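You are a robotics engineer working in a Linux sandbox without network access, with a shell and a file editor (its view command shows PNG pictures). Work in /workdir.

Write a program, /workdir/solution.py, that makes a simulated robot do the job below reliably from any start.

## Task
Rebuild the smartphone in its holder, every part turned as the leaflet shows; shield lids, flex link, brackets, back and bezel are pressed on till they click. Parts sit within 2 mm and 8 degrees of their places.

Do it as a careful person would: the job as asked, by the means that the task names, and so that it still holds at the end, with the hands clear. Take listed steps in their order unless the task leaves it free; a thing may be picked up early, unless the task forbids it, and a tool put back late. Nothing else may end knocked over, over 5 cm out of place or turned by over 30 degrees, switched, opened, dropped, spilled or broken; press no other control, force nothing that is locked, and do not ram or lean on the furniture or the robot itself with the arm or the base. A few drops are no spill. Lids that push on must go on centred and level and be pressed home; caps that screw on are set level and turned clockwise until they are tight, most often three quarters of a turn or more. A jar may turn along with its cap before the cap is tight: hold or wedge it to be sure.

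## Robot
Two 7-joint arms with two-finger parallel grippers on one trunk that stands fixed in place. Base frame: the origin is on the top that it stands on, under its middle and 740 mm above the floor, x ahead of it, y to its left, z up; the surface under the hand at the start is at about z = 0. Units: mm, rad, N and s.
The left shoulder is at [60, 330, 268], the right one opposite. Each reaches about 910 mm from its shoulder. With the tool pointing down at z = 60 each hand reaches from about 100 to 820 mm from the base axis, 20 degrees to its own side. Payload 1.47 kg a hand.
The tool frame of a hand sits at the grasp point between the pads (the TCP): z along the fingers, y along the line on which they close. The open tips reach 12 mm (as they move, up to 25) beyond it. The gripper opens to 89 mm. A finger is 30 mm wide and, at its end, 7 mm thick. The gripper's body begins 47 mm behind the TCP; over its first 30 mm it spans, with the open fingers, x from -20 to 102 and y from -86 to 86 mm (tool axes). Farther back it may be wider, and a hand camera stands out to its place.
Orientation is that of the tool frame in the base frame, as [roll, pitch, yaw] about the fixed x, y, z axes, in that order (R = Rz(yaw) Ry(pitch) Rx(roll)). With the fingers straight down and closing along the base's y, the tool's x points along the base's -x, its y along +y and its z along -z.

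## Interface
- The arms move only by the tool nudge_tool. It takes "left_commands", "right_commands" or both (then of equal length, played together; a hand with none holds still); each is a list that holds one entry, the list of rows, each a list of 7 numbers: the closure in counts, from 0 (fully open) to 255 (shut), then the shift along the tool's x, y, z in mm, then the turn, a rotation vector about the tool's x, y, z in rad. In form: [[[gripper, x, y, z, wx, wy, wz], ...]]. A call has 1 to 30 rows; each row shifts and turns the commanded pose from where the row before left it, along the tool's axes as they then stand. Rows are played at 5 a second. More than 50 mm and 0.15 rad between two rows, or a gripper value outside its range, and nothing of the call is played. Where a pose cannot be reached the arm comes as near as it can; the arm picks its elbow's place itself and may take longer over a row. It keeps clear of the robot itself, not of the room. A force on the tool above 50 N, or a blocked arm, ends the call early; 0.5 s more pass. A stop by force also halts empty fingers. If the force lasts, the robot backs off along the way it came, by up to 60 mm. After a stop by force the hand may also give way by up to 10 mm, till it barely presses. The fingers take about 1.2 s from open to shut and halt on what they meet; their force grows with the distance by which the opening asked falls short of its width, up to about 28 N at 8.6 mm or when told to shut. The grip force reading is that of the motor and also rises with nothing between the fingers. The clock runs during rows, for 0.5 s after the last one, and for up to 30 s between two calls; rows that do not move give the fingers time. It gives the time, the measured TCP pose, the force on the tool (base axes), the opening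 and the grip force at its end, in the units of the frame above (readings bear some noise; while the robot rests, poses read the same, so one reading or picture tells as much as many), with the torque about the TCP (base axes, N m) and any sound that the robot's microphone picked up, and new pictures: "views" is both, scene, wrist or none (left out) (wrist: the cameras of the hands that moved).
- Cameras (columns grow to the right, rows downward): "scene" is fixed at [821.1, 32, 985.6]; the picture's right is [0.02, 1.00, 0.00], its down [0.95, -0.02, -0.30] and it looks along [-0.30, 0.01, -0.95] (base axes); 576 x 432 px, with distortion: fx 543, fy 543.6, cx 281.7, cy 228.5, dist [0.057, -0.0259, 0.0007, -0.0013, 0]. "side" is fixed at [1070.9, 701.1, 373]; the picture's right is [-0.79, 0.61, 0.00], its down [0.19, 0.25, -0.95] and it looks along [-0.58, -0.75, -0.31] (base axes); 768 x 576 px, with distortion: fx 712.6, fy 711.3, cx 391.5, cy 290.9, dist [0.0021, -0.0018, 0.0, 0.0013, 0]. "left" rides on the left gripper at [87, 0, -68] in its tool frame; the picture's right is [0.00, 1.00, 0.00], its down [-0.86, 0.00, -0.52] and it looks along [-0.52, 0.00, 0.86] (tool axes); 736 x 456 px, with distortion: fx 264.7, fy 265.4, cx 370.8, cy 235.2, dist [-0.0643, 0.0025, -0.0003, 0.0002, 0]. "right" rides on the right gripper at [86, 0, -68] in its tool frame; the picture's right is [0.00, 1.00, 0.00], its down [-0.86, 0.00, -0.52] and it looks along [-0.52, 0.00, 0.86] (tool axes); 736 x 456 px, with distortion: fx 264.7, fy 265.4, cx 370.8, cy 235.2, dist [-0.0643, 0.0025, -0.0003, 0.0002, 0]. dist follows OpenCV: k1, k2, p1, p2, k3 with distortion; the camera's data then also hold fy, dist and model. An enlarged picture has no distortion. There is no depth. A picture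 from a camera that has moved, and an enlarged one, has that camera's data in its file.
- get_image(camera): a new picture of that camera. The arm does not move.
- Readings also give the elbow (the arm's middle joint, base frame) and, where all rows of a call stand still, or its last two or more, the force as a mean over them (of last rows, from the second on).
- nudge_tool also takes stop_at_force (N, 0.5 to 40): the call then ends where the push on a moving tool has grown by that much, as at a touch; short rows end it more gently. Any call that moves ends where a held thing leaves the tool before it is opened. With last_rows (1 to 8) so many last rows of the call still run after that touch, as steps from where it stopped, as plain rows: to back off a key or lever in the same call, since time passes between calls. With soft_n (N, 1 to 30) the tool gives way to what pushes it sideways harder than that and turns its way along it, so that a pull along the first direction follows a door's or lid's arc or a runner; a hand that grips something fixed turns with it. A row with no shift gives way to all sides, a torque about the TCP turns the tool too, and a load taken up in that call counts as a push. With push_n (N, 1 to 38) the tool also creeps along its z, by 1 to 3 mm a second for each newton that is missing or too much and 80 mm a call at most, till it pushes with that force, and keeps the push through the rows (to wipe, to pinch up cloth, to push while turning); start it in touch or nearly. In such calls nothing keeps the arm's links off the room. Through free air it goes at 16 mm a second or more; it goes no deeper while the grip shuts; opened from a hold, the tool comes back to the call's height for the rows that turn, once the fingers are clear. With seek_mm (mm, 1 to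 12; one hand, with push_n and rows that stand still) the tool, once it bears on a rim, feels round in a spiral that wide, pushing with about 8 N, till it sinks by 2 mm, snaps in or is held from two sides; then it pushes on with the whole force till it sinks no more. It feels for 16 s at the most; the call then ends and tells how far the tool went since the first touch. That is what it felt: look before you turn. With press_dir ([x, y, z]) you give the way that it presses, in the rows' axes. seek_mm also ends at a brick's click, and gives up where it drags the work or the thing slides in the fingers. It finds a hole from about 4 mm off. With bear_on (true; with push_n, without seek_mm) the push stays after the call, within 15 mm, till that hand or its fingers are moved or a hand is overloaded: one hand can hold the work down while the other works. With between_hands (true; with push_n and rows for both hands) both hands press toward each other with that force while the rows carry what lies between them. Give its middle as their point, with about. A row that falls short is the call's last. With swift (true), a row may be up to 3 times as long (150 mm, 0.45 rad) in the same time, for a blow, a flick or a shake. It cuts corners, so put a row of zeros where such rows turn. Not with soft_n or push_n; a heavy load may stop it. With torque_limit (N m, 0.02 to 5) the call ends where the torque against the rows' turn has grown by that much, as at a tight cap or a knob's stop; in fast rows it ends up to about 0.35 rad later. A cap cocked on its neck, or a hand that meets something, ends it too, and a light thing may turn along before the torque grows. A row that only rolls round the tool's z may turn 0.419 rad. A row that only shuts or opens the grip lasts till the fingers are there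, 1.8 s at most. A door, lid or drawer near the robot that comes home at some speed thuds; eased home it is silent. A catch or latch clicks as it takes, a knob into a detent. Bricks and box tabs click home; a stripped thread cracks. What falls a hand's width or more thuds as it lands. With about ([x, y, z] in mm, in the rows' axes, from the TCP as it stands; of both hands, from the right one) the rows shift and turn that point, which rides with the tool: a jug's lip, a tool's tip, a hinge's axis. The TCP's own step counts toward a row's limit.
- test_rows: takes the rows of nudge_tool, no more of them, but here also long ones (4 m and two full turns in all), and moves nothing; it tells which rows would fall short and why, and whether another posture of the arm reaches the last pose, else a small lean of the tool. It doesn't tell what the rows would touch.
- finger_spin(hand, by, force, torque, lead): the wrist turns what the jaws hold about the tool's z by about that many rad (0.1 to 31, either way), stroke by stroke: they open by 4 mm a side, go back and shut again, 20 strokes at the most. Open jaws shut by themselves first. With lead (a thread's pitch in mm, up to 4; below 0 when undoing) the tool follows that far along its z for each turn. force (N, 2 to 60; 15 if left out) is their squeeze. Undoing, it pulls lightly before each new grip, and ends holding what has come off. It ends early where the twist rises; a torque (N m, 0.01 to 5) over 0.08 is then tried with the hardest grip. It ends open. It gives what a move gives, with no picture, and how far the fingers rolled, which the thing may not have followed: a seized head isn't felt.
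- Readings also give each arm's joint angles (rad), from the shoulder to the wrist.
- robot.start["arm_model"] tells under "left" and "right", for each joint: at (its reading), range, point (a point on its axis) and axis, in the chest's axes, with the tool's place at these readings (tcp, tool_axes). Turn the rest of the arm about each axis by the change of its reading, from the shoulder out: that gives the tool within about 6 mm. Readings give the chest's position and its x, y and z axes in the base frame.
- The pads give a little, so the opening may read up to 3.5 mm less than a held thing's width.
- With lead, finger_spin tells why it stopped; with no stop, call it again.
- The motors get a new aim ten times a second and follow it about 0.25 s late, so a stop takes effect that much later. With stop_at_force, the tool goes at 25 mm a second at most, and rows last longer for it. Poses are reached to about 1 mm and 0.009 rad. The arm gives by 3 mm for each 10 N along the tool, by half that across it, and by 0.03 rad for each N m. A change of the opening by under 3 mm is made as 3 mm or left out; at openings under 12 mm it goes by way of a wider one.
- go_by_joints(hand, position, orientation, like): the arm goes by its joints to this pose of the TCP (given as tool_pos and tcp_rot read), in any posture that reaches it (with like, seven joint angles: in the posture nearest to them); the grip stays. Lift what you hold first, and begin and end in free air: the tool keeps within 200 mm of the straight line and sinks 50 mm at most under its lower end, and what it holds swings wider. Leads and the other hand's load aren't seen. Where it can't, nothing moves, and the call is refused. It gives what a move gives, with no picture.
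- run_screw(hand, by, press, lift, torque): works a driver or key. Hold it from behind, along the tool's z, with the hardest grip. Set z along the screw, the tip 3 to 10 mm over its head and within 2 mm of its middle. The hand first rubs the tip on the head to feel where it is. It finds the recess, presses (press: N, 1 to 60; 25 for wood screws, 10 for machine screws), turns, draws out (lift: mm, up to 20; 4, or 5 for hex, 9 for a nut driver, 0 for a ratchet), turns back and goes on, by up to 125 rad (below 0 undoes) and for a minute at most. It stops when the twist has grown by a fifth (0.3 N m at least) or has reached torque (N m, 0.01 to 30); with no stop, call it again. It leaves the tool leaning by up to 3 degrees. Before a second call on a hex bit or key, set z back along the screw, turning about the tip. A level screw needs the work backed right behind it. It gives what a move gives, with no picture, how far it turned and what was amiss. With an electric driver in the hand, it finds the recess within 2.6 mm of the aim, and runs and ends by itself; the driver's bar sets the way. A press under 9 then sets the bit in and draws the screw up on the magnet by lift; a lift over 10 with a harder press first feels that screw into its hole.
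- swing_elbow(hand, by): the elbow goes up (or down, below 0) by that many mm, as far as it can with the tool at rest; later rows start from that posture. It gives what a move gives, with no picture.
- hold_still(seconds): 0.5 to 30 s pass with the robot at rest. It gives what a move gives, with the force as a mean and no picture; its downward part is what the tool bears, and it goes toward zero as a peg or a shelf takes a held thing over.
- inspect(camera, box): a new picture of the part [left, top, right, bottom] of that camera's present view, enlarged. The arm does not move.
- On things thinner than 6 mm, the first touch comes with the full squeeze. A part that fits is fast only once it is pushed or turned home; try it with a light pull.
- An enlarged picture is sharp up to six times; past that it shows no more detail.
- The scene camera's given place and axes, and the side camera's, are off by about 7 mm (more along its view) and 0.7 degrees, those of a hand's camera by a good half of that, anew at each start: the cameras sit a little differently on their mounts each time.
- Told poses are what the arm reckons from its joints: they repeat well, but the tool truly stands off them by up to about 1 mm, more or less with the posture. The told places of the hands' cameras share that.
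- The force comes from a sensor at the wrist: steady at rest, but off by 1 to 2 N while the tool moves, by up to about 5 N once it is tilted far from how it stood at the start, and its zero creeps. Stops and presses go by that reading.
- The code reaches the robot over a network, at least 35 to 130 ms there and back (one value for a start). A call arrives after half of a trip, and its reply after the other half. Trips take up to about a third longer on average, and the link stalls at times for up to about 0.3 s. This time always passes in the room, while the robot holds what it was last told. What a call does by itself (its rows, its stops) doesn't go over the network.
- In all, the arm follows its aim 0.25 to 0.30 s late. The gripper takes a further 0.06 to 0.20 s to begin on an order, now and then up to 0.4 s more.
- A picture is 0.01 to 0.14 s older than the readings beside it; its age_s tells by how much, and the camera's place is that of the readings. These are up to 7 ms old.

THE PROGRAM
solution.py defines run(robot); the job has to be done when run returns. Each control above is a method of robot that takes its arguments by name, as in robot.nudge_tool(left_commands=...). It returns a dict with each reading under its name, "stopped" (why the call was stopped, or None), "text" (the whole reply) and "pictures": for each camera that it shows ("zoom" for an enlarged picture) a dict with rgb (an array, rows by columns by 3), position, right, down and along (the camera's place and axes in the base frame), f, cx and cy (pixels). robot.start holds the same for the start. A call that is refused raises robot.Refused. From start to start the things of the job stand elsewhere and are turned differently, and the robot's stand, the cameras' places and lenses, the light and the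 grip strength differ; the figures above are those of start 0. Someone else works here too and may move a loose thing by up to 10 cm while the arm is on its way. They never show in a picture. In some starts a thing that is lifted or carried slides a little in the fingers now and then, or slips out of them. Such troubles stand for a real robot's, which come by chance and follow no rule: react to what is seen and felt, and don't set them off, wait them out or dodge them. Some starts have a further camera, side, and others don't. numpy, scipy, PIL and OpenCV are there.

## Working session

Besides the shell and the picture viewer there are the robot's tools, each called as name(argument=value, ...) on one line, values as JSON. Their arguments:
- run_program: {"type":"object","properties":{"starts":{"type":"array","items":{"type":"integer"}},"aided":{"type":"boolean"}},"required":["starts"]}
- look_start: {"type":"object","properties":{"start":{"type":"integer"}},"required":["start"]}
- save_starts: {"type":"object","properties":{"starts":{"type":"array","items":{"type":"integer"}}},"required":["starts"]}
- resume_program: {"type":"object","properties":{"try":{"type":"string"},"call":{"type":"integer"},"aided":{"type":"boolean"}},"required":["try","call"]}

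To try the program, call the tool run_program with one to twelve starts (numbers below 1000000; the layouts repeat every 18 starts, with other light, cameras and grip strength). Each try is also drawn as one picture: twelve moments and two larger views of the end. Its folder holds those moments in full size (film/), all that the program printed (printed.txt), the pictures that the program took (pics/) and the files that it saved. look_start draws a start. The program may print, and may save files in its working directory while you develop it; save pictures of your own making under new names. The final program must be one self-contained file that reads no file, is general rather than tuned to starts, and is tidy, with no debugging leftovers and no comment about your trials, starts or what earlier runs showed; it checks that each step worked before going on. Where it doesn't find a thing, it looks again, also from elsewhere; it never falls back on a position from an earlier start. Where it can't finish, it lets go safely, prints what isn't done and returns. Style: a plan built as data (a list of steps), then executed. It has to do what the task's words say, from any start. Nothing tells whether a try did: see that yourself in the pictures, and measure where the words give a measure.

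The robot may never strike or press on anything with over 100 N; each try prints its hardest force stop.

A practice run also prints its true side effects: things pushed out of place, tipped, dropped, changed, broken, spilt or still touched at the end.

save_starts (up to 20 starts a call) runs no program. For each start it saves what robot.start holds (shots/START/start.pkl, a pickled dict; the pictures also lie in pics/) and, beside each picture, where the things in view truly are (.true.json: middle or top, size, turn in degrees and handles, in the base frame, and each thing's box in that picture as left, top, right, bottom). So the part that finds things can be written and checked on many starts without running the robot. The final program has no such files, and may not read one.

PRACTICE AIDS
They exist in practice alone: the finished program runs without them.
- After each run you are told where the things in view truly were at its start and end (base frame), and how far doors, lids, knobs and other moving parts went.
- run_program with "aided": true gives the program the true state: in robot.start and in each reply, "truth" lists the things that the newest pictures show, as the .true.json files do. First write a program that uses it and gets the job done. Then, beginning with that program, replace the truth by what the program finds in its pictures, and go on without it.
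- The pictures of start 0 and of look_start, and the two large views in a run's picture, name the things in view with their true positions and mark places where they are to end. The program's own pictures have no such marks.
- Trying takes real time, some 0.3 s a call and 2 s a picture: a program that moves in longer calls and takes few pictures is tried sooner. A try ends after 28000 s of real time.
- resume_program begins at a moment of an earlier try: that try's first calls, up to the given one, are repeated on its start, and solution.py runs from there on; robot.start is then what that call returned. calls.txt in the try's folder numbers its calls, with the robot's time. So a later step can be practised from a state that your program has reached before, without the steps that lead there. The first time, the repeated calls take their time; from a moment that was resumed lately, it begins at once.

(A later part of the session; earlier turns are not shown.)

```bash
cd /workdir; cat src/f_grasp.py src/g_job.py; cat x_base.py x_all.py
```

```text
# ---------------------------------------------------------------- choosing grasps

PICK_GAP, RELEASE_GAP, SQUEEZE = 5.0, 3.0, 2.0


@dataclass
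class Grasp:
    """How the hand holds a part: the tool's pose in the part's axes, and the seat that it is taken to."""
    tool: Pose
    width: float
    cost: float = 0.0
    seat: Pose = None
    lift: float = 0.0


def grasps_on(part):
    body = part.body
    for side in part.sides:
        width = (body.h, body.w)[side % 2]
        if width + PICK_GAP > FULL_WIDTH:
            continue
        tool = upright(body.x, body.y, body.z1 - part.depth + tip_length(width), side * np.pi / 2)
        for offset in np.arange(-10.5, 11, 1.5):
            yield Grasp(tool @ Pose((offset, 0, 0)), width, 0.003 * offset ** 2)


def grasps_for_seat(part, blocks):
    """The grasps for each way round, rated by how far the fingers let the part go in (frame axes)."""
    for grasp in grasps_on(part):
        soles = grasp.tool(finger_soles(grasp.width, RELEASE_GAP))
        for seat in part.seats():
            lift = max(0.0, -headroom(seat(soles), blocks, 0.5))
            yield Grasp(grasp.tool, grasp.width, grasp.cost + max(lift, part.rim - 1.4), seat, lift)


def presses_on(top, blocks):
    """Poses of the shut fingers on the spot top, each with the room that is left over other things."""
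    for side in range(4):
        for offset in (0, -4, 4, -8, 8):
            tool = upright(top[0], top[1], top[2] + tip_length(0), side * np.pi / 2) @ Pose((offset, 0, 0))
            yield tool, min(headroom(tool(finger_soles(0)), blocks, 0.7), 0.8) - 0.02 * abs(offset)


def best_step(tool, held, goal, part):
    """The step that brings a held part nearest to its goal, and the error that remains.

    The arm moves by whole millimetres and half degrees, so a slight lean makes up the fractions.
    """
    corners = part.corners()
    level = np.round(rotvec_of(goal.R @ (tool @ held).R.T) / ANGLE_STEP)
    steps = []
    for lean in itertools.product(range(-3, 4), range(-3, 4), range(-1, 2)):
        rotvec = (level + lean) * ANGLE_STEP
        pose = tool.moved(0, rotvec) @ held
        shift = np.round(goal.p - pose.p)
        errors = goal.inv(pose(corners) + shift) - corners
        error = np.abs(errors[:, :2]).max()
        steps.append((error + 0.15 * np.ptp(errors[:, 2]), error, shift, rotvec))
    return min(steps, key=lambda step: step[0])[1:]


# ---------------------------------------------------------------- the job

class Setback(Exception):
    """A step did not work; the part is looked for again."""


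class Job:
    def __init__(self, robot):
        self.robot = robot
        self.arms = [Arm(robot, side) for side in ("left", "right")]
        self.frames, self.loose, self.seated = {}, {}, {}
        self.arm = None

    @property
    def frame(self):
        return self.frames[self.arm]

    @property
    def mat(self):
        return self.frame.p[2] - FRAME_HEIGHT

    def built(self, frame=Pose(), without=None):
        return FRAME.blocks(frame) + [b for part, seat in self.seated.items() if part is not without
                                      for b in part.shape.blocks(frame @ seat)]

    def around(self, without=None):
        return self.built(self.frame) + [b for part, pose in self.loose.items() if part is not without
                                         for b in part.shape.blocks(pose)]

    def use(self, arm):
        if self.arm not in (None, arm):
            self.park(self.arm)
        self.arm = arm

    def park(self, arm):
        side = np.sign(arm.shoulder[1])
        arm.go(arm.aim.moved(max(0, 150 - arm.aim.p[2]) * Z), upright(330, 450 * side, 260, 0.9 * side))

    def travel(self, goal, still=2):
        """Go up to a height that clears everything, across, and down to the goal."""
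        arm = self.arm
        height = self.frame.p[2] + 45
        stops = [q.moved(max(0, height - q.p[2]) * Z) for q in (arm.aim, goal)]
        if not arm.go(*stops, goal, still=still):
            raise Setback(f"the arm was stopped: {arm.reply['stopped']}")

    def look_at(self, shape, pose, margin=12):
        return self.arm.look(np.vstack([b.corners() for b in shape.blocks(pose)]), margin)

    def sight_frame(self, view, blocks=()):
        riders = [(part.shape, seat) for part, seat in self.seated.items()]
        frame, score = fit([view], FRAME, self.frame, (1, 1, 0.06, 0.001, 0.001, 0.003), (9, 5, 2.5, 1.5), blocks, riders)
        log('   frame', frame.p - self.frame.p, round(score, 2))  # DEV
        return frame, score

    def gauge_tips(self):
        """Touch the frame, to learn where the finger tips are in the camera's pictures."""
        arm = self.arm
        tools = [self.frame @ upright(14, -14, tip_length(0) + 4, k * np.pi / 2) for k in (1, 3)]
        arm.set_opening(0)
        self.travel(min(tools, key=lambda tool: abs(arm.wrist(tool))))
        arm.feel(7, stride=1)
        frame, score = self.sight_frame(arm.look(FRAME.blocks(self.frame)[0].corners()))
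        arm.tip_error += frame.inv(arm.pose((0, 0, tip_length(0) + arm.tip_error)))[2]
        log('tip error', arm.tip_error, arm.read('force'))  # DEV
        arm.set_opening(10)
        arm.rise(20)

    def choose(self, part, pose, skip=0):
        """The best arm and grasp to take the part from where it lies to its seat."""
        options = []
        around = self.around(part)
        for grasp in grasps_for_seat(part, self.built()):
            room = headroom((pose @ grasp.tool)(finger_soles(grasp.width, PICK_GAP)), around, 1.5)
            if part is VIBRATOR and grasp.width == 10: continue  # DEV
            for arm in self.arms:
                tools = pose @ grasp.tool, self.frames[arm] @ grasp.seat @ grasp.tool
                strain = sum(max(0, abs(arm.wrist(t)) - 2.0) ** 2 + max(0, arm.stretch(t) + 60) / 100 for t in tools)
                if room > 0 and all(arm.stretch(t) < 0 and abs(arm.wrist(t)) < 2.85 for t in tools):
                    options.append((grasp.cost + strain, arm, grasp))
        return min(options, key=lambda option: option[0])[1:]

    def locate(self, part, tool):
        arm, guess = self.arm, self.loose[part]
        self.travel(arm.viewpoint(guess.p, heading(tool), 125 + part.shape.radius, 0.05))
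        views = [self.look_at(part.shape, guess)]
        self.travel(tool.moved(35 * Z))
        views.append(self.look_at(part.shape, guess))
        plan = Plan(views[0], guess.p, 8 + part.shape.radius, guess.p[2] + part.body.z1, 0.4)
        pose, score = fit(views, part.shape, plan.search(part.shape, [guess], 1)[0][1], (3, 3, 3, 0.01, 0.01, 0.2))
        log(' rest', fmt(pose), round(score, 2))  # DEV
        return pose

    def take(self, part, pose, grasp):
        """Pick the part up; gives its pose in the tool's axes."""
        arm, width = self.arm, grasp.width
        arm.set_opening(width + PICK_GAP)
        tool = pose @ grasp.tool
        self.travel(tool.moved((part.depth + 3) * Z))
        stand = min((0, STAND_HEIGHT), key=lambda height: abs(pose.p[2] - height - self.mat))
        if arm.feel(arm.tip_height - pose.p[2] + stand + 2):
            errors = [arm.tip_height + height - pose.p[2] for height in (0, stand)]
            log(' touch', np.array(errors), arm.read('force'))  # DEV
            if errors[0] > 1.3:
                raise Setback("the fingers met something")
            error = min(errors, key=abs)
            pose = pose.moved(error * (abs(error) < 1.3) * Z)
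        wanted = pose.p[2] + part.body.z1 - part.depth + tip_length(width) - tip_length(arm.width)
        for _ in range(3):
            if abs(wanted - arm.tip_height) < 0.5:
                break
            arm.rise(np.round(wanted - arm.tip_height))
        view = self.look_at(part.shape, pose)
        seen, score = fit([view], part.shape, pose, (1, 1, 0.02, 0.003, 0.003, 0.05))
        held = view.tool.inv @ seen
        keep('open', view, part=part.name, P=seen)  # DEV
        log(' open', seen.p - pose.p, round(score, 2), 'depth', round(part.depth + wanted - arm.tip_height, 2))  # DEV
        arm.set_opening(width - SQUEEZE)
        arm.play([], still=0)
        arm.play([], still=2)
        log(' shut', arm.width, arm.read('grip_force'), arm.read('force'), arm.pose.p - view.tool.p)  # DEV
        if not arm.rise(10) or abs(arm.width - width) > 0.8:
            raise Setback("the fingers lost it")
        grip = Pose((part.body.x, part.body.y, 0))
        centred = Pose((held @ grip).p * (1, 0, 1), turn(-wrap(held.yaw, np.pi / 2) * Z) @ held.R) @ grip.inv
        view = self.look_at(part.shape, arm.pose @ centred)
        seen, score = fit([view], part.shape, view.tool @ centred, (1, 1, 0.05, 0.02, 0.02, 0.02), (14, 7, 3, 2, 1.5))
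        held = view.tool.inv @ seen
        keep('held', view, part=part.name, P=seen)  # DEV
        log(' held', held.p - centred.p, np.degrees(rotvec_of(held.R @ centred.R.T)), round(score, 2), arm.width, arm.read('grip_force'))  # DEV
        return held

    def steer(self, part, held, goal, tolerance):
        arm = self.arm
        for i in range(5):
            error, shift, rotvec = best_step(arm.pose, held, goal, part)
            if part.misfit(arm.pose @ held, goal) < max(tolerance, error + 0.03) and not shift[2]:
                break
            arm.play([arm.aim.moved(shift, rotvec)], still=2)
        return i

    def put_in(self, part, held, grasp):
        arm = self.arm
        hover = max(part.rim, grasp.lift) + 1.2
        self.travel((self.frame @ grasp.seat).moved((hover + 3) * Z) @ held.inv)
        view = self.look_at(part.shape, arm.pose @ held, 30)
        seen, score = fit([view], part.shape, view.tool @ held, (1, 1, 0.05, 0.02, 0.02, 0.02))
        log(' over: slip', (view.tool.inv @ seen).p - held.p, round(score, 2))  # DEV
        frame, score = self.sight_frame(view, part.shape.blocks(seen))
        keep('over', view, part=part.name, P=seen, F=frame)  # DEV
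        seat = frame @ grasp.seat
        seat = seat.moved(frame.R @ BIAS.get(part, np.zeros(3)))  # DEV
        for attempt in range(8):
            tolerance = 0.15 + 0.03 * attempt
            n = self.steer(part, held, seat.moved(hover * Z), tolerance)
            free = arm.read("force")[2]
            log('  steered', n, fmt(seat.inv @ arm.pose @ held))  # DEV
            for _ in range(6):
                arm.rise(-1)
                height, push = (seat.inv @ arm.pose @ held).p[2], arm.read("force")[2] - free
                log('    ', (seat.inv @ arm.pose @ held).p, round(push, 1), arm.reply['stopped'] or '')  # DEV
                if push > 1.5:
                    break
            if height < part.rim - 0.9 or part.misfit(arm.pose @ held, seat) < tolerance + 0.15:
                break
            arm.rise(2)
        arm.set_opening(grasp.width + RELEASE_GAP)
        arm.play([], still=0)
        arm.play([], still=2)
        arm.rise(25)
        return frame

    def check(self, part, seat):
        view = self.look_at(part.shape, self.frame @ seat, 30)
        frame, score = self.sight_frame(view, part.shape.blocks(self.frame @ seat))
        seen, score = fit([view], part.shape, frame @ seat, (1, 1, 0.5, 0.1, 0.1, 0.1), (12, 6, 3, 2, 1.5), self.built(frame, part))
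        keep('after', view, part=part.name, P=seen, F=frame)  # DEV
        log(' after', fmt((frame @ seat).inv @ seen), round(score, 2))  # DEV
        return frame

    def press(self, part, seat, frame, force):
        arm = self.arm
        arm.heard = False
        for spot in part.spots:
            top = seat((*spot, part.top))
            presses = [(room - 0.1 * abs(arm.wrist(frame @ tool)), frame @ tool)
                       for tool, room in presses_on(top, self.built(without=part))]
            room, tool = max(presses, key=lambda item: item[0])
            arm.set_opening(0)
            self.travel(tool.moved(5 * Z))
            free = arm.read("force")[2]
            arm.feel(8, stride=1)
            for n in (4, 10, 16, 22, 30, 38):
                arm.play([], still=7, push_n=n)
                arm.aim = arm.pose
                push = arm.read("force")[2] - free
                log('    press', round(frame.inv((*arm.pose.p[:2], arm.tip_height))[2] - top[2], 2), round(push, 1), arm.heard and arm.reply['text'][-200:], arm.reply['stopped'] or '')  # DEV
                if n >= force or arm.heard:
                    break
            arm.rise(25)
            arm.set_opening(12)
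            arm.play([])

    def fit_part(self, part):
        arm, grasp = self.choose(part, self.loose[part])
        self.use(arm)
        arm.raise_elbow()
        log('==', part.name, arm.side, 'w', grasp.width, 'tool', fmt(grasp.tool), 'lift', round(grasp.lift, 2))  # DEV
        arm.set_opening(grasp.width + PICK_GAP)
        pose = self.locate(part, self.loose[part] @ grasp.tool)
        held = self.take(part, pose, grasp)
        del self.loose[part]
        self.frames[arm] = Pose((*(f := self.put_in(part, held, grasp)).p[:2], self.frame.p[2]), f.R)
        frame = self.check(part, grasp.seat)
        self.press(part, grasp.seat, frame, 38 if part.clicks else 4)
        self.check(part, grasp.seat)
        self.seated[part] = grasp.seat


import pickle,time
np.set_printoptions(precision=2,suppress=True,linewidth=150)
NAMES={'earpiece':EARPIECE,'front camera':FRONT_CAMERA,'wide camera':WIDE_CAMERA,'main camera':MAIN_CAMERA,'blue charging board':CHARGING_BOARD,'headphone jack':JACK,'ringer module':RINGER,'vibration unit':VIBRATOR,'antenna module':ANTENNA,'fingerprint sensor':FINGERPRINT,'green main board':MAIN_BOARD,'smartphone battery':BATTERY,'main flex link':FLEX,'small shield lid':SMALL_LID,'large shield lid':LARGE_LID}
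def truth(reply):
    out={}
    for t in reply['truth']:
        if t['name'] in NAMES: out[NAMES[t['name']]]=flat(*t['centre'][:2],t['foot_top_z'][0]+.4,np.radians(t['yaw']))
        elif 'frame' in t['name']: out['frame']=flat(*t['centre'][:2],30.4,np.radians(t['yaw']))
    return out
def fmt(p): return f'{p.p} {np.degrees(rotvec_of(p.R))}'
LOG=[]; BIAS={}
def log(*a): print(*a)
def keep(tag,v,**k):
    LOG.append(dict(tag=tag,rgb=cv2.imencode('.jpg',np.clip(v.rgb,0,255).astype(np.uint8),[1,95])[1],pose=(v.pose.p,v.pose.R),f=v.f,centre=v.centre,tool=(v.tool.p,v.tool.R),blocks=[(b.pose.p,b.pose.R,b.half) for b in v.blocks],**{n:(x.p,x.R) if isinstance(x,Pose) else x for n,x in k.items()}))
SEEN=set()
def odd(r):
    import re
    for l in r['text'].split('\n'):
        if not re.match(r'(t:|left_|right_|chest|truth)',l):
            k=re.sub(r'[-\d.]+','#',l)
            if k not in SEEN or 'lick' in l or 'ound' in l: SEEN.add(k); print('      TEXT',l[:300])
def run(robot):
    T=truth(robot.start); J=Job(robot); F=T.pop('frame'); J.loose=T
    for p,xy in ((SILVER_BRACKET,(465,190)),(BLACK_BRACKET,(400,190)),(BACK,(455,370)),(BEZEL,(595,380))): T[p]=flat(*xy,13.4,np.pi/2)
    try:
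        J.park(J.arms[1])
        for a in J.arms:
            J.use(a); J.frames[a]=calibrate(a,F); log('cal',fmt(J.frames[a]),a.camera.p,a.zoom); J.gauge_tips()
        for part in PARTS:
            if part is WIDE_CAMERA: T[part]=truth(robot.get_image(camera='scene'))[part]
            try: J.fit_part(part)
            except Setback as e:
              log('SETBACK',e); J.arm.set_opening(40); J.arm.play([]); J.arm.rise(30); J.park(J.arm); T[part]=truth(robot.get_image(camera='scene')).get(part,T[part])
              try: J.fit_part(part)
              except Setback as e: log('SETBACK',e); J.arm.set_opening(40); J.arm.play([]); J.arm.rise(30)
    finally: pickle.dump(LOG,open('log.pkl','wb'))
```

```bash
cd /workdir; cat x_probe.py x_sur.py sv.py tmp/sur_eval.py; cat build.sh; cat dev.py | head -60; cat dv.py
```

```text
SHEET=Shape(Box(0,0,420,297,0,0.1,outline=False),Mark(0,0,420,297,0),step=8)
def sheet_at(x,y,yaw): return flat(x,y,10,yaw+np.pi/2)@Pose((0,0,0),turn(np.radians(59.3)*X))@Pose((0,148.5,0))
def find_sheet(view):
    gx,gy=(cv2.Sobel(np.sqrt(view.rgb),cv2.CV_32F,*d) for d in((1,0),(0,1)))
    t=np.dstack([np.sum(gx*gx-gy*gy,2),np.sum(2*gx*gy,2)]); f=cv2.GaussianBlur(t/(np.linalg.norm(t,axis=2,keepdims=True)+10),(0,0),2)
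    sh=np.array([(x,y,0) for x in range(220,400,6) for y in range(-360,361,6)]); out=[]
    for yaw in np.arange(-.3,.31,.025):
        P=sheet_at(0,0,yaw); a,b=(view.project(P(SHEET.point+k*SHEET.along)+sh[:,None]) for k in(0,1))
        ang=2*np.arctan2(*(b-a).T[::-1]).T; g=cv2.remap(f,a.astype(np.float32),None,cv2.INTER_LINEAR)
        sc=-np.mean(g[...,0]*np.cos(ang)+g[...,1]*np.sin(ang),1); out.append((sc.max(),P.moved(sh[sc.argmax()])))
    sc,P=max(out,key=lambda o:o[0])
    return fit([view],SHEET,P,(10,10,3,.01,.01,.05))
def jump(a,tool,q):
    t0=a.reply.get('t'); a.reply=a.robot.go_by_joints(hand=a.side,position=list(map(float,tool.p)),orientation=list(map(float,Rotation.from_matrix(tool.R).as_euler('xyz'))),like=list(map(float,q))); a.aim=tool; odd(a.reply)
def run(robot):
    T=truth(robot.start); J=Job(robot); F=T.pop('frame'); L,R=J.arms; CL,CR=Chain(robot.start,'left'),Chain(robot.start,'right')
    def to(a,C,tool,sw=0):
        q=C.solve(tool,sw); t=time.time(); t0=robot.hold_still(seconds=.5)['t']; jump(a,tool,q); print('jump',q,a.read('joint angles')-q,a.reply['t']-t0,a.pose.p-tool.p)
    to(L,CL,upright(330,450,330,np.pi)); to(R,CR,upright(450,-100,300,np.pi)); calibrate(R,F)
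    to(R,CR,upright(400,0,450,np.pi-.3,.25))
    v=R.look([(250,y,z) for y in(-400,600) for z in(0,300)]); P,sc=find_sheet(v); print(P([(-210,148.5,0),(210,148.5,0)]),sc)
    def where():
        global PP
        v=R.look(P([(i*210,j*148,0) for i in(-1,1) for j in(-1,1)]),30); return fit([v],SHEET,P,(10,10,3,.01,.01,.05),(12,6,3,2,1.5))[0]
    P=where()
    for j1 in (.9,.6,.3,0,-.3,-.6):
        def at(j2):
            q=np.array([j1,j2,0,.9,0,1.5,0.]); q[3]=1.3-.7*j2+ (0.0); q[5]=np.pi-q[3]-q[1]; return q
        hit=False
        for j2 in np.arange(0,1.06,.07):
            q=np.array([j1,j2,0,2.-1.1*j2,0,1.2,0.]); q[5]=np.pi-q[3]-q[1]
            tool=CL.shifts(q)[-1]@CL.tool
            if j1>.5 and j2<.3: continue
            try: jump(L,tool,q)
            except robot.Refused as e: print('ref',j1,j2,e); continue
            q=L.read('joint angles'); S=Pose(CL.shoulder,turn(-q[0]*Z)@turn(q[1]*Y)); E=S.inv(P([(t,148.5,0) for t in np.linspace(210,-210,421)])); E=E[(E[:,1]>-120)&(E[:,1]<47)]
            if len(E)==0 or E[:,0].min()>100: continue
            Q=where(); d=Q((210,148.5,0))-P((210,148.5,0)); P=Q
            print(j1,round(j2,2),q[:3],'edge',E[0].round(),E[-1].round(),'moved',d.round(1),'leant' in L.reply['text'])
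            if np.hypot(*d[:2])>2 or 'leant' in L.reply['text']: break
        q=np.array([j1,0,0,2,0,np.pi-2,0.]); 
        try: jump(L,CL.shifts(q)[-1]@CL.tool,q)
        except robot.Refused as e: print('ref',e)
def raw(tag,a,v,pic,**k):
    LOG.append(dict(tag=tag,side=a.side,rgb=cv2.imencode('.png',np.asarray(pic['rgb']))[1],pose=(v.pose.p,v.pose.R),f=v.f,told_f=v.told_f,centre=v.centre,tool=(v.tool.p,v.tool.R),blocks=[(b.pose.p,b.pose.R,b.half) for b in v.blocks],q=a.read('joint angles'),elbow=a.read('elbow'),**k))
def spots0(v,y):
    U,V=np.meshgrid(np.arange(260,740.),np.arange(y-130,y+130.))
    px=v.project(np.dstack([U,V,U*0+9])); im=(16*np.sqrt(v.sample(px))).clip(0,255).astype(np.uint8)
    d=np.abs(im.astype(float)-cv2.medianBlur(im,41)).max(2); g=cv2.morphologyEx(im,cv2.MORPH_GRADIENT,np.ones((3,3))).max(2)
    m=cv2.morphologyEx(((d>12)&(g>9)).astype(np.uint8),cv2.MORPH_OPEN,np.ones((2,2)))*v.inside(px)*~v.hidden(px)
    s=cv2.GaussianBlur(m.astype(np.float32),(0,0),5); k=(s>.15)&(s>=cv2.dilate(s,np.ones((13,13))))&(np.abs(V-y)<=112)
    return np.c_[U[k],V[k],U[k]*0+9]
def run(robot):
    last={}; ins=robot.inspect
    def spy(**k): r=ins(**k); last['p']=r['pictures']['zoom']; return r
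    class R:
        def __getattr__(s,n): return spy if n=='inspect' else getattr(robot,n)
    T=truth(robot.start); J=Job(R()); F=T.pop('frame'); info=dict(truth=robot.start['truth'],model=robot.start['arm_model'],cal={})
    try:
        J.park(J.arms[1])
        for a in J.arms:
            J.use(a); sg=np.sign(a.shoulder[1])
            a.go(upright(480,100*sg,300,np.pi),upright(480,100*sg,300,np.pi,.5),still=2)
            raw('leaf',a,a.look([(250,y,z) for y in(-400,600) for z in(0,300)]),last['p'])
            a.go(upright(330,110*sg,450,np.pi,.25),still=2)
            raw('leaf2',a,a.look([(250,y,z) for y in(-400,600) for z in(0,300)]),last['p'])
            a.go(upright(480,100*sg,300,np.pi))
            J.frames[a]=calibrate(a,F); log('cal',fmt(J.frames[a]),a.camera.p,a.zoom); info['cal'][a.side]=(a.camera.p,a.camera.R,a.zoom,J.frame.p,J.frame.R)
            for y in (110*sg,330*sg,550*sg):
                a.go(a.viewpoint(np.array([500,y,0.]),np.pi-sg*np.pi/2,300,0,-.33),still=2)
                v=a.look([(x,y+d,0) for x in(270,730) for d in(-140,140)],0); raw('over',a,v,last['p'],y=y)
                S=[s for s in spots0(v,y) if not np.all(np.abs(F.inv(s)[:2])<(60,100)) and 275<s[0]<700]+[P.p for P in T.values() if abs(P.p[1]-y)<=110]
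                S.sort(key=lambda s:s[1])
                while S:
                    near=[S[0]]
                    for s in sorted(S[1:],key=lambda s:np.linalg.norm(s-S[0])):
                        if np.all(np.ptp(near+[s],axis=0)[:2]<(125,62)): near.append(s)
                    S=[s for s in S if not any(s is n for n in near)]
                    raw('zoom',a,a.look(near,20),last['p'],spots=np.array(near),y=y)
    finally: pickle.dump((info,LOG),open('log.pkl','wb'))
from lv import *
np.set_printoptions(precision=2,suppress=True,linewidth=200)
def mkv(z):
    v=mk(z); v.rgb=cv2.GaussianBlur(v.rgb,(0,0),.7); v.told_f=z.get('told_f',z['f']); return v
def load(run):
    info,A=pickle.load(open(run+'/log.pkl','rb'))
    for z in A: z['v']=mkv(z)
    return info,A
NAMES={'earpiece':EARPIECE,'front camera':FRONT_CAMERA,'wide camera':WIDE_CAMERA,'main camera':MAIN_CAMERA,'blue charging board':CHARGING_BOARD,'headphone jack':JACK,'ringer module':RINGER,'vibration unit':VIBRATOR,'antenna module':ANTENNA,'fingerprint sensor':FINGERPRINT,'green main board':MAIN_BOARD,'smartphone battery':BATTERY,'main flex link':FLEX,'small shield lid':SMALL_LID,'large shield lid':LARGE_LID}
def truths(info):
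    T={NAMES[t['name']]:t for t in info['truth'] if t['name'] in NAMES}
    b=np.array(T[CHARGING_BOARD]['centre'][:2])-(546,190)
    for p,xy in ((SILVER_BRACKET,(465,190)),(BLACK_BRACKET,(400,190)),(BACK,(455,370)),(BEZEL,(595,380))): T[p]=dict(centre=[*(b+xy),15],yaw=90,tilt=0,foot_top_z=[13,18])
    return T
def best_view(A,c,tags=('zoom',)):
    c=np.array(c,float); V=[z for z in A if z['tag'] in tags]
    return min(V,key=lambda z:np.max(np.abs(z['v'].project(c)/z['v'].size*2-1)))['v']
def crop(v,c,r=16,n=128):
    q=v.project(np.array(c,float)); k=v.pixels_per_mm(np.array(c,float)); a=np.linspace(-r,r,n)*k
    return np.clip(v.sample(q+np.dstack(np.meshgrid(a,a))),0,255).astype(np.uint8)
SUR=(1,3,5,7,8,9,11,12,13)
import sys,time; sys.path.insert(0,'.')
from sv import *
cv2.setNumThreads(1)
def one(s):
    info,A=load(f'runs/026_start{s}'); T=truths(info); c=info['cal']['left']; F=Pose(c[3],c[4]); S=[]; t0=time.time(); ns=0
    for z in A:
        if z['tag']!='over': continue
        v=z['v']; y=z['y']
        for p in PARTS:
            if p.shape.radius>20: S+=recognise([v],p,np.array([500,y,13.4+p.shape.middle[2]]),(200,100))
        t1=time.time()
        for sp in Plan(v,(500,y,9),(240,130),1).spots():
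            if abs(sp[1]-y)>112 or np.all(np.abs(F.inv(sp)[:2])<(60,100)) or not 275<sp[0]<705: continue
            if any(q.score>.5 and q.part.shape.radius>20 and np.all(np.abs(q.pose.inv(sp)[:2])<q.part.shape.size[:2]/2+2) for q in S): continue
            w=best_view([a for a in A if a.get('y')==y],sp,('zoom','over')) if 0 else best_view(A,sp); ns+=1
            for p in PARTS:
                if p.shape.radius<=20: S+=recognise([w],p,np.array([*sp[:2],4.4+(9 if p.clicks or p is CHARGING_BOARD else 0)+p.shape.middle[2]]),4)
    out=f'start {s} spots {ns} time {time.time()-t0:.0f}\n'; 
    for p in PARTS:
        d=lambda q:np.hypot(*(q.middle-T[p]['centre'])[:2])
        g=max([q.score for q in S if q.part is p and d(q)<6],default=0); b=max([q for q in S if q.part is p and d(q)>=6],key=lambda q:q.score,default=None)
        if g<.6 or (b and b.score>g-.25): out+=f"   {p.name} tilt {T[p]['tilt']} true {g:.2f} false {b.score if b else 0:.2f} {b.middle if b else ''} {[o.name for o in T if b and np.hypot(*(b.middle-T[o]['centre'])[:2])<12]}\n"
    return out
from multiprocessing import Pool
for o in Pool(2).imap(one,SUR): print(o,end='',flush=True)
cd /workdir; cat src/[a-y]_*.py > core.py; cat core.py $1 > solution.py
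from lib0 import *
from scipy.optimize import least_squares
from scipy.ndimage import map_coordinates, gaussian_filter
def Rz(a): return Rot.from_euler('z',a).as_matrix()
def camR(p): 
    M=np.c_[p['right'],p['down'],p['along']]; u,_,v=np.linalg.svd(M); return u@v
def corr(p,c):
    # c: translation (3) and rotvec (3) in camera axes, optional df,dcx,dcy
    q=dict(p); R=camR(p); q['position']=np.array(p['position'])+R@c[:3]; R=R@Rot.from_rotvec(c[3:6]).as_matrix()
    q['right'],q['down'],q['along']=R.T
    if len(c)>6: q['f']=p['f']*(1+c[6])
    return q
def ortho(p,T,R,ext,res,z=0):
    u=np.arange(ext[0],ext[1],res)+res/2; v=np.arange(ext[3],ext[2],-res)-res/2
    U,V=np.meshgrid(u,v); P=np.c_[U.ravel(),V.ravel(),np.full(U.size,z)]@R.T+T
    uv=project(p,P).astype(np.float32).reshape(U.shape+(2,))
    return cv2.remap(p['rgb'],uv[...,0],uv[...,1],cv2.INTER_CUBIC)
def grid(im,ext,res,step=10):
    im=im.copy()
    for x in np.arange(np.ceil(ext[0]/step)*step,ext[1],step):
        c=int((x-ext[0])/res); cv2.line(im,(c,0),(c,6),(255,255,0),1); cv2.putText(im,f'{x:.0f}',(c-8,18),0,.35,(255,255,0),1)
    for y in np.arange(np.ceil(ext[2]/step)*step,ext[3],step):
        c=int((ext[3]-y)/res); cv2.line(im,(0,c),(6,c),(255,255,0),1); cv2.putText(im,f'{y:.0f}',(8,c+4),0,.35,(255,255,0),1)
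    return im
def show(name,im): cv2.imwrite('tmp/'+name+'.png',np.ascontiguousarray(im[...,::-1]))
def tile(ims,n):
    h=max(i.shape[0] for i in ims); w=max(i.shape[1] for i in ims)
    ims=[np.pad(i,((0,h-i.shape[0]),(0,w-i.shape[1]),(0,0))) for i in ims]
    ims+= [np.zeros_like(ims[0])]*(-len(ims)%n)
    return np.vstack([np.hstack(ims[i:i+n]) for i in range(0,len(ims),n)])
def gray(p,s=0.7):
    if '_g' not in p: p['_g']=gaussian_filter(p['rgb'].astype(np.float32).mean(2),s)
    return p['_g']
def search(g,uv,n,rng,sign=0):
    t=np.arange(-rng-1,rng+1.01,.5)
    X=uv[:,None]+n[:,None]*t[None,:,None]
    tn=np.c_[-n[:,1],n[:,0]]
    prof=sum(map_coordinates(g,[X[...,1]+k*tn[:,1:2],X[...,0]+k*tn[:,0:1]],order=1,mode='nearest') for k in(-1.5,0,1.5))/3
    d=prof[:,2:]-prof[:,:-2]; d=np.abs(d) if np.isscalar(sign) and sign==0 else d*np.reshape(sign,(-1,1))
    k=np.argmax(d[:,1:-1],1)+1; i=np.arange(len(k)); a,b,c=d[i,k-1],d[i,k],d[i,k+1]
    off=t[1:-1][k]+.5*np.clip(.5*(a-c)/np.minimum(a-2*b+c,-1e-6),-1,1)
    return off,b
def gn(fun,x,iters=5,scale=.4,eps=1e-5,nprior=0):
    x=x.copy()
    for _ in range(iters):
        r=fun(x); J=np.stack([(fun(x+eps*e)-r)/eps for e in np.eye(len(x))],1)
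        dx=np.zeros(len(x))
        for k in range(6):
            w=1/(1+((r+J@dx)/scale)**2) if k else 1/np.sqrt(1+(r/scale)**2)
            if nprior: w[-nprior:]=1
            dx=-np.linalg.solve(J.T@(J*w[:,None])+1e-9*np.eye(len(x)),J.T@(w*r))
        x+=dx
    return x,fun(x)
from core import *
import pickle
from dev import show,tile,grid
def ortho(v,pose,ext,res,z=0):
    u=np.arange(ext[0],ext[1],res)+res/2; w=np.arange(ext[3],ext[2],-res)-res/2
    U,V=np.meshgrid(u,w); return np.clip(v.sample(v.project(pose(np.dstack([U,V,U*0+z])))),0,255).astype(np.uint8)
def draw(v,shape,pose,blocks=(),k=1,crop=None):
    im=cv2.resize(np.clip(v.rgb,0,255).astype(np.uint8),None,fx=k,fy=k,interpolation=cv2.INTER_CUBIC)
    e=find_edges(v,shape,pose,2,blocks); uv=v.project(pose(e.points))
    for q,m,w in zip(uv,e.misses(pose),e.weight):
        cv2.circle(im,tuple(np.round(((q+.5)*k-.5)*16).astype(int)),16,(0,255,0) if abs(m)<1.1 and w>.3 else (255,0,255),-1,cv2.LINE_AA,4)
    if crop and len(uv):
        lo=np.maximum((uv.min(0)*k-crop).astype(int),0); hi=(uv.max(0)*k+crop).astype(int); im=im[lo[1]:hi[1],lo[0]:hi[0]]
    return im
CAL={h:(Pose(p,R),z) for h,(p,R,z) in pickle.load(open('tmp/cal0.pkl','rb')).items()}
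def views0(tag,low=None):
    A=pickle.load(open('runs/007_start0/log.pkl','rb'))
    if low: A+=[z for z in pickle.load(open('runs/008_start0/log.pkl','rb')) if z['tag']==low]
    return [View(z,*CAL[z['hand']]) for z in A if z['tag'] in (tag,low)]
```

View /workdir/start0/pics/000_scene.png

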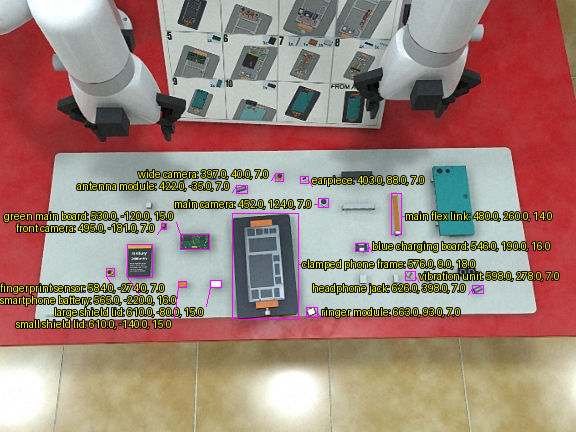

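```bash
cd /workdir; cat lv.py; ls runs | tail -20; ls shots/1 shots/1/pics; head -c 3000 runs/022_start0/printed.txt; ls runs/026_start5
```

```text
from dv import *
import sys
BY={p.name:p for p in PARTS}
def mk(z):
    v=View.__new__(View); v.pose=Pose(*z['pose']); v.f=z['f']; v.centre=z['centre']; v.rgb=(z['rgb'] if z['rgb'].ndim==3 else cv2.imdecode(z['rgb'],1)).astype(np.float32); v.size=np.array(v.rgb.shape[1::-1]); v.blocks=[Block(Pose(p,R),h) for p,R,h in z.get('blocks',[])]; v.tool=Pose(*z['tool']); return v
def sheet(run,sel,n=4,fx=.6,name='a',over=True,gamma=.7):
    A=pickle.load(open(run+'/log.pkl','rb')); ims=[]
    for i,z in enumerate(A):
        if not sel(i,z): continue
        v=mk(z); im=draw(v,BY[z['part']].shape,Pose(*z['P'])) if over and 'P' in z else v.rgb
        im=(255*(im/255)**gamma).astype(np.uint8); cv2.putText(im,f"{i} {z['tag']} {z.get('part','')}",(5,25),0,.9,(255,0,0),2); ims.append(im)
    show(name,cv2.resize(tile(ims,n),None,fx=fx,fy=fx,interpolation=cv2.INTER_AREA))
019_start0
020_start0
021_start0
021_start2
021_start4
022_start0
023_start0
023_start16
024_start2
025_start12
026_start1
026_start11
026_start12
026_start13
026_start3
026_start5
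026_start7
026_start8
026_start9
027_start0
shots/1:
pics
start.pkl

shots/1/pics:
000_left.json
000_left.png
000_left.true.json
000_right.json
000_right.png
000_right.true.json
000_scene.json
000_scene.png
000_scene.true.json
000_side.json
000_side.png
000_side.true.json
      TEXT right joints allow a turn about the tool's z of: [6.283, -1.745]
      TEXT left joints allow a turn about the tool's z of: [1.047, -5.934]
cal [576.18   8.96  30.57] [ 0.01 -0.05 93.64] [ 79.58  -1.06 -62.03] 1.0005470310643125
      TEXT stopped in row 7 (left hand): the force on the tool changed by as much as was asked; the commanded pose now lies on the row's line, as far along as the tool got
   frame [ 0.39 -0.08  0.02] 1.0
tip error -0.23257466856252407 [-0.3  0.1  2.8]
cal [575.67   8.9   30.9 ] [ 0.01  0.01 93.82] [ 90.72  -0.7  -63.03] 1.000379319795194
      TEXT stopped in row 7 (right hand): the force on the tool changed by as much as was asked; the commanded pose now lies on the row's line, as far along as the tool got
   frame [ 0.24  0.02 -0.03] 1.0
tip error -0.8057969791853594 [-0.7 -0.2  2.2]
== earpiece left w 9 tool [ 0.    0.   26.58] [  0. 180.   0.] lift 2.5
 rest [403.25  87.99   4.09] [  0.38  -0.29 114.01] 0.73
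 touch [0.61 0.61] [-0.9  0.8  2.7]
 open [ 0.22 -0.35  0.  ] 0.85 depth 2.95
 shut 9.1 18.8 [ 0.  -0.1  0. ] [0. 0. 0.]
 held [-0.05  0.07  0.  ] [0.2 0.1 0.1] 0.94 9.1 18.4
 over: slip [ 0.07 -0.01 -0.  ] 1.0
   frame [ 0.07 -0.18  0.04] 0.98
  steered 2 [0.06 0.04 3.49] [0.48 0.53 0.19]
     [-0.07 -0.06  2.59] 0.4 
     [-0.12 -0.15  2.39] 2.0 
   frame [-0.13  0.3   0.1 ] 1.0
 after [-0.    0.1  -0.03] [ 0.46 -0.68  0.64] 1.0
    press -0.39 4.8 False 
   frame [-0.04  0.03  0.03] 1.0
 after [ 0.06  0.07 -0.11] [-0.75 -0.57  0.48] 1.0
== front camera right w 10 tool [ 0.    0.   27.62] [  0. 180.   0.] lift 1.5
 rest [ 494.73 -181.14    4.86] [ -0.33  -0.3  -96.9 ] 0.82
 touch [0.4 0.4] [-1.4 -0.8  2.6]
 open [ 0.07  0.26 -0.  ] 0.99 depth 3.07
 shut 9.9 17.7 [-0.4 -0.1  0. ] [0. 0. 0.]
 held [-0.05  0.16 -0.01] [-0.16  0.03 -0.  ] 0.98 9.9 17.6
 over: slip [ 0.04 -0.05 -0.  ] 1.0
   frame [0.17 0.15 0.09] 0.83
  steered 4 [ 0.1  -0.47  3.28] [ 0.93  0.89 -0.23]
     [-0.05  0.34  2.08] 0.2 
     [-0.05  0.34  1.58] 1.5 
     [-0.07  0.02  1.28] 2.6 
   frame [-0.11 -0.09  0.08] 0.92
 after [0.26 0.23 0.08] [-0.2  -1.35 -0.07] 0.98
    press -0.14 2.9 False 
   frame [-0.27  0.24  0.06] 0.96
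 after [0.16 0.05 0.11] [-0.84  1.01 -0.1 ] 0.95
== wide camera left w 12 tool [ 0.    0.   27.18] [  0. 180.   0.] lift 2.0
 rest [397.33  40.08   4.11] [-0.15  0.35 40.87] 0.59
 touch [0.66 0.66] [-0.6  0.6  2.7]
 open [-0.63 -0.48 -0.  ] 0.7 depth 3.42
 shut 12.0 16.6 [0.2 0.  0.4] [0. 0. 0.]
 held [-0.2   0.11  0.  ] [-0.28  0.23 -0.01] 0.44 12.0 16.7
 over: slip [ 0.13 -0.03  0.  ] 0.55
   frame [0.08 0.2  0.03] 0.91
  steered 4 [ 0.01 -0.13  3.09] [-0.2  -0.43  0.05]
     [-0.26 -0.37  2.59] 0.3 
     [-0.27 -0.51  2.39] 2.4 
  steered 1 [ 0.07 -0.05  3.59] [-0.2   0.09  0.05]
     [ 0.06 -0.15  2.69] 0.1 
     [-0.11 -0.44  2.49] 2.3 
  steered 4 [ 0.04 -0.12  3.19] [0.5  0.09 0.05]
     [0.06 0.03 2.29] 0.2 
     [-0.06 -0.27  2.19] 2.6 
   frame [-0.18  0.09  0.06] 0.93
 after [ 0.21  0.23 -0.19] [-0.calls.txt
film
film.png
log.pkl
pics
printed.txt
solution.py
```

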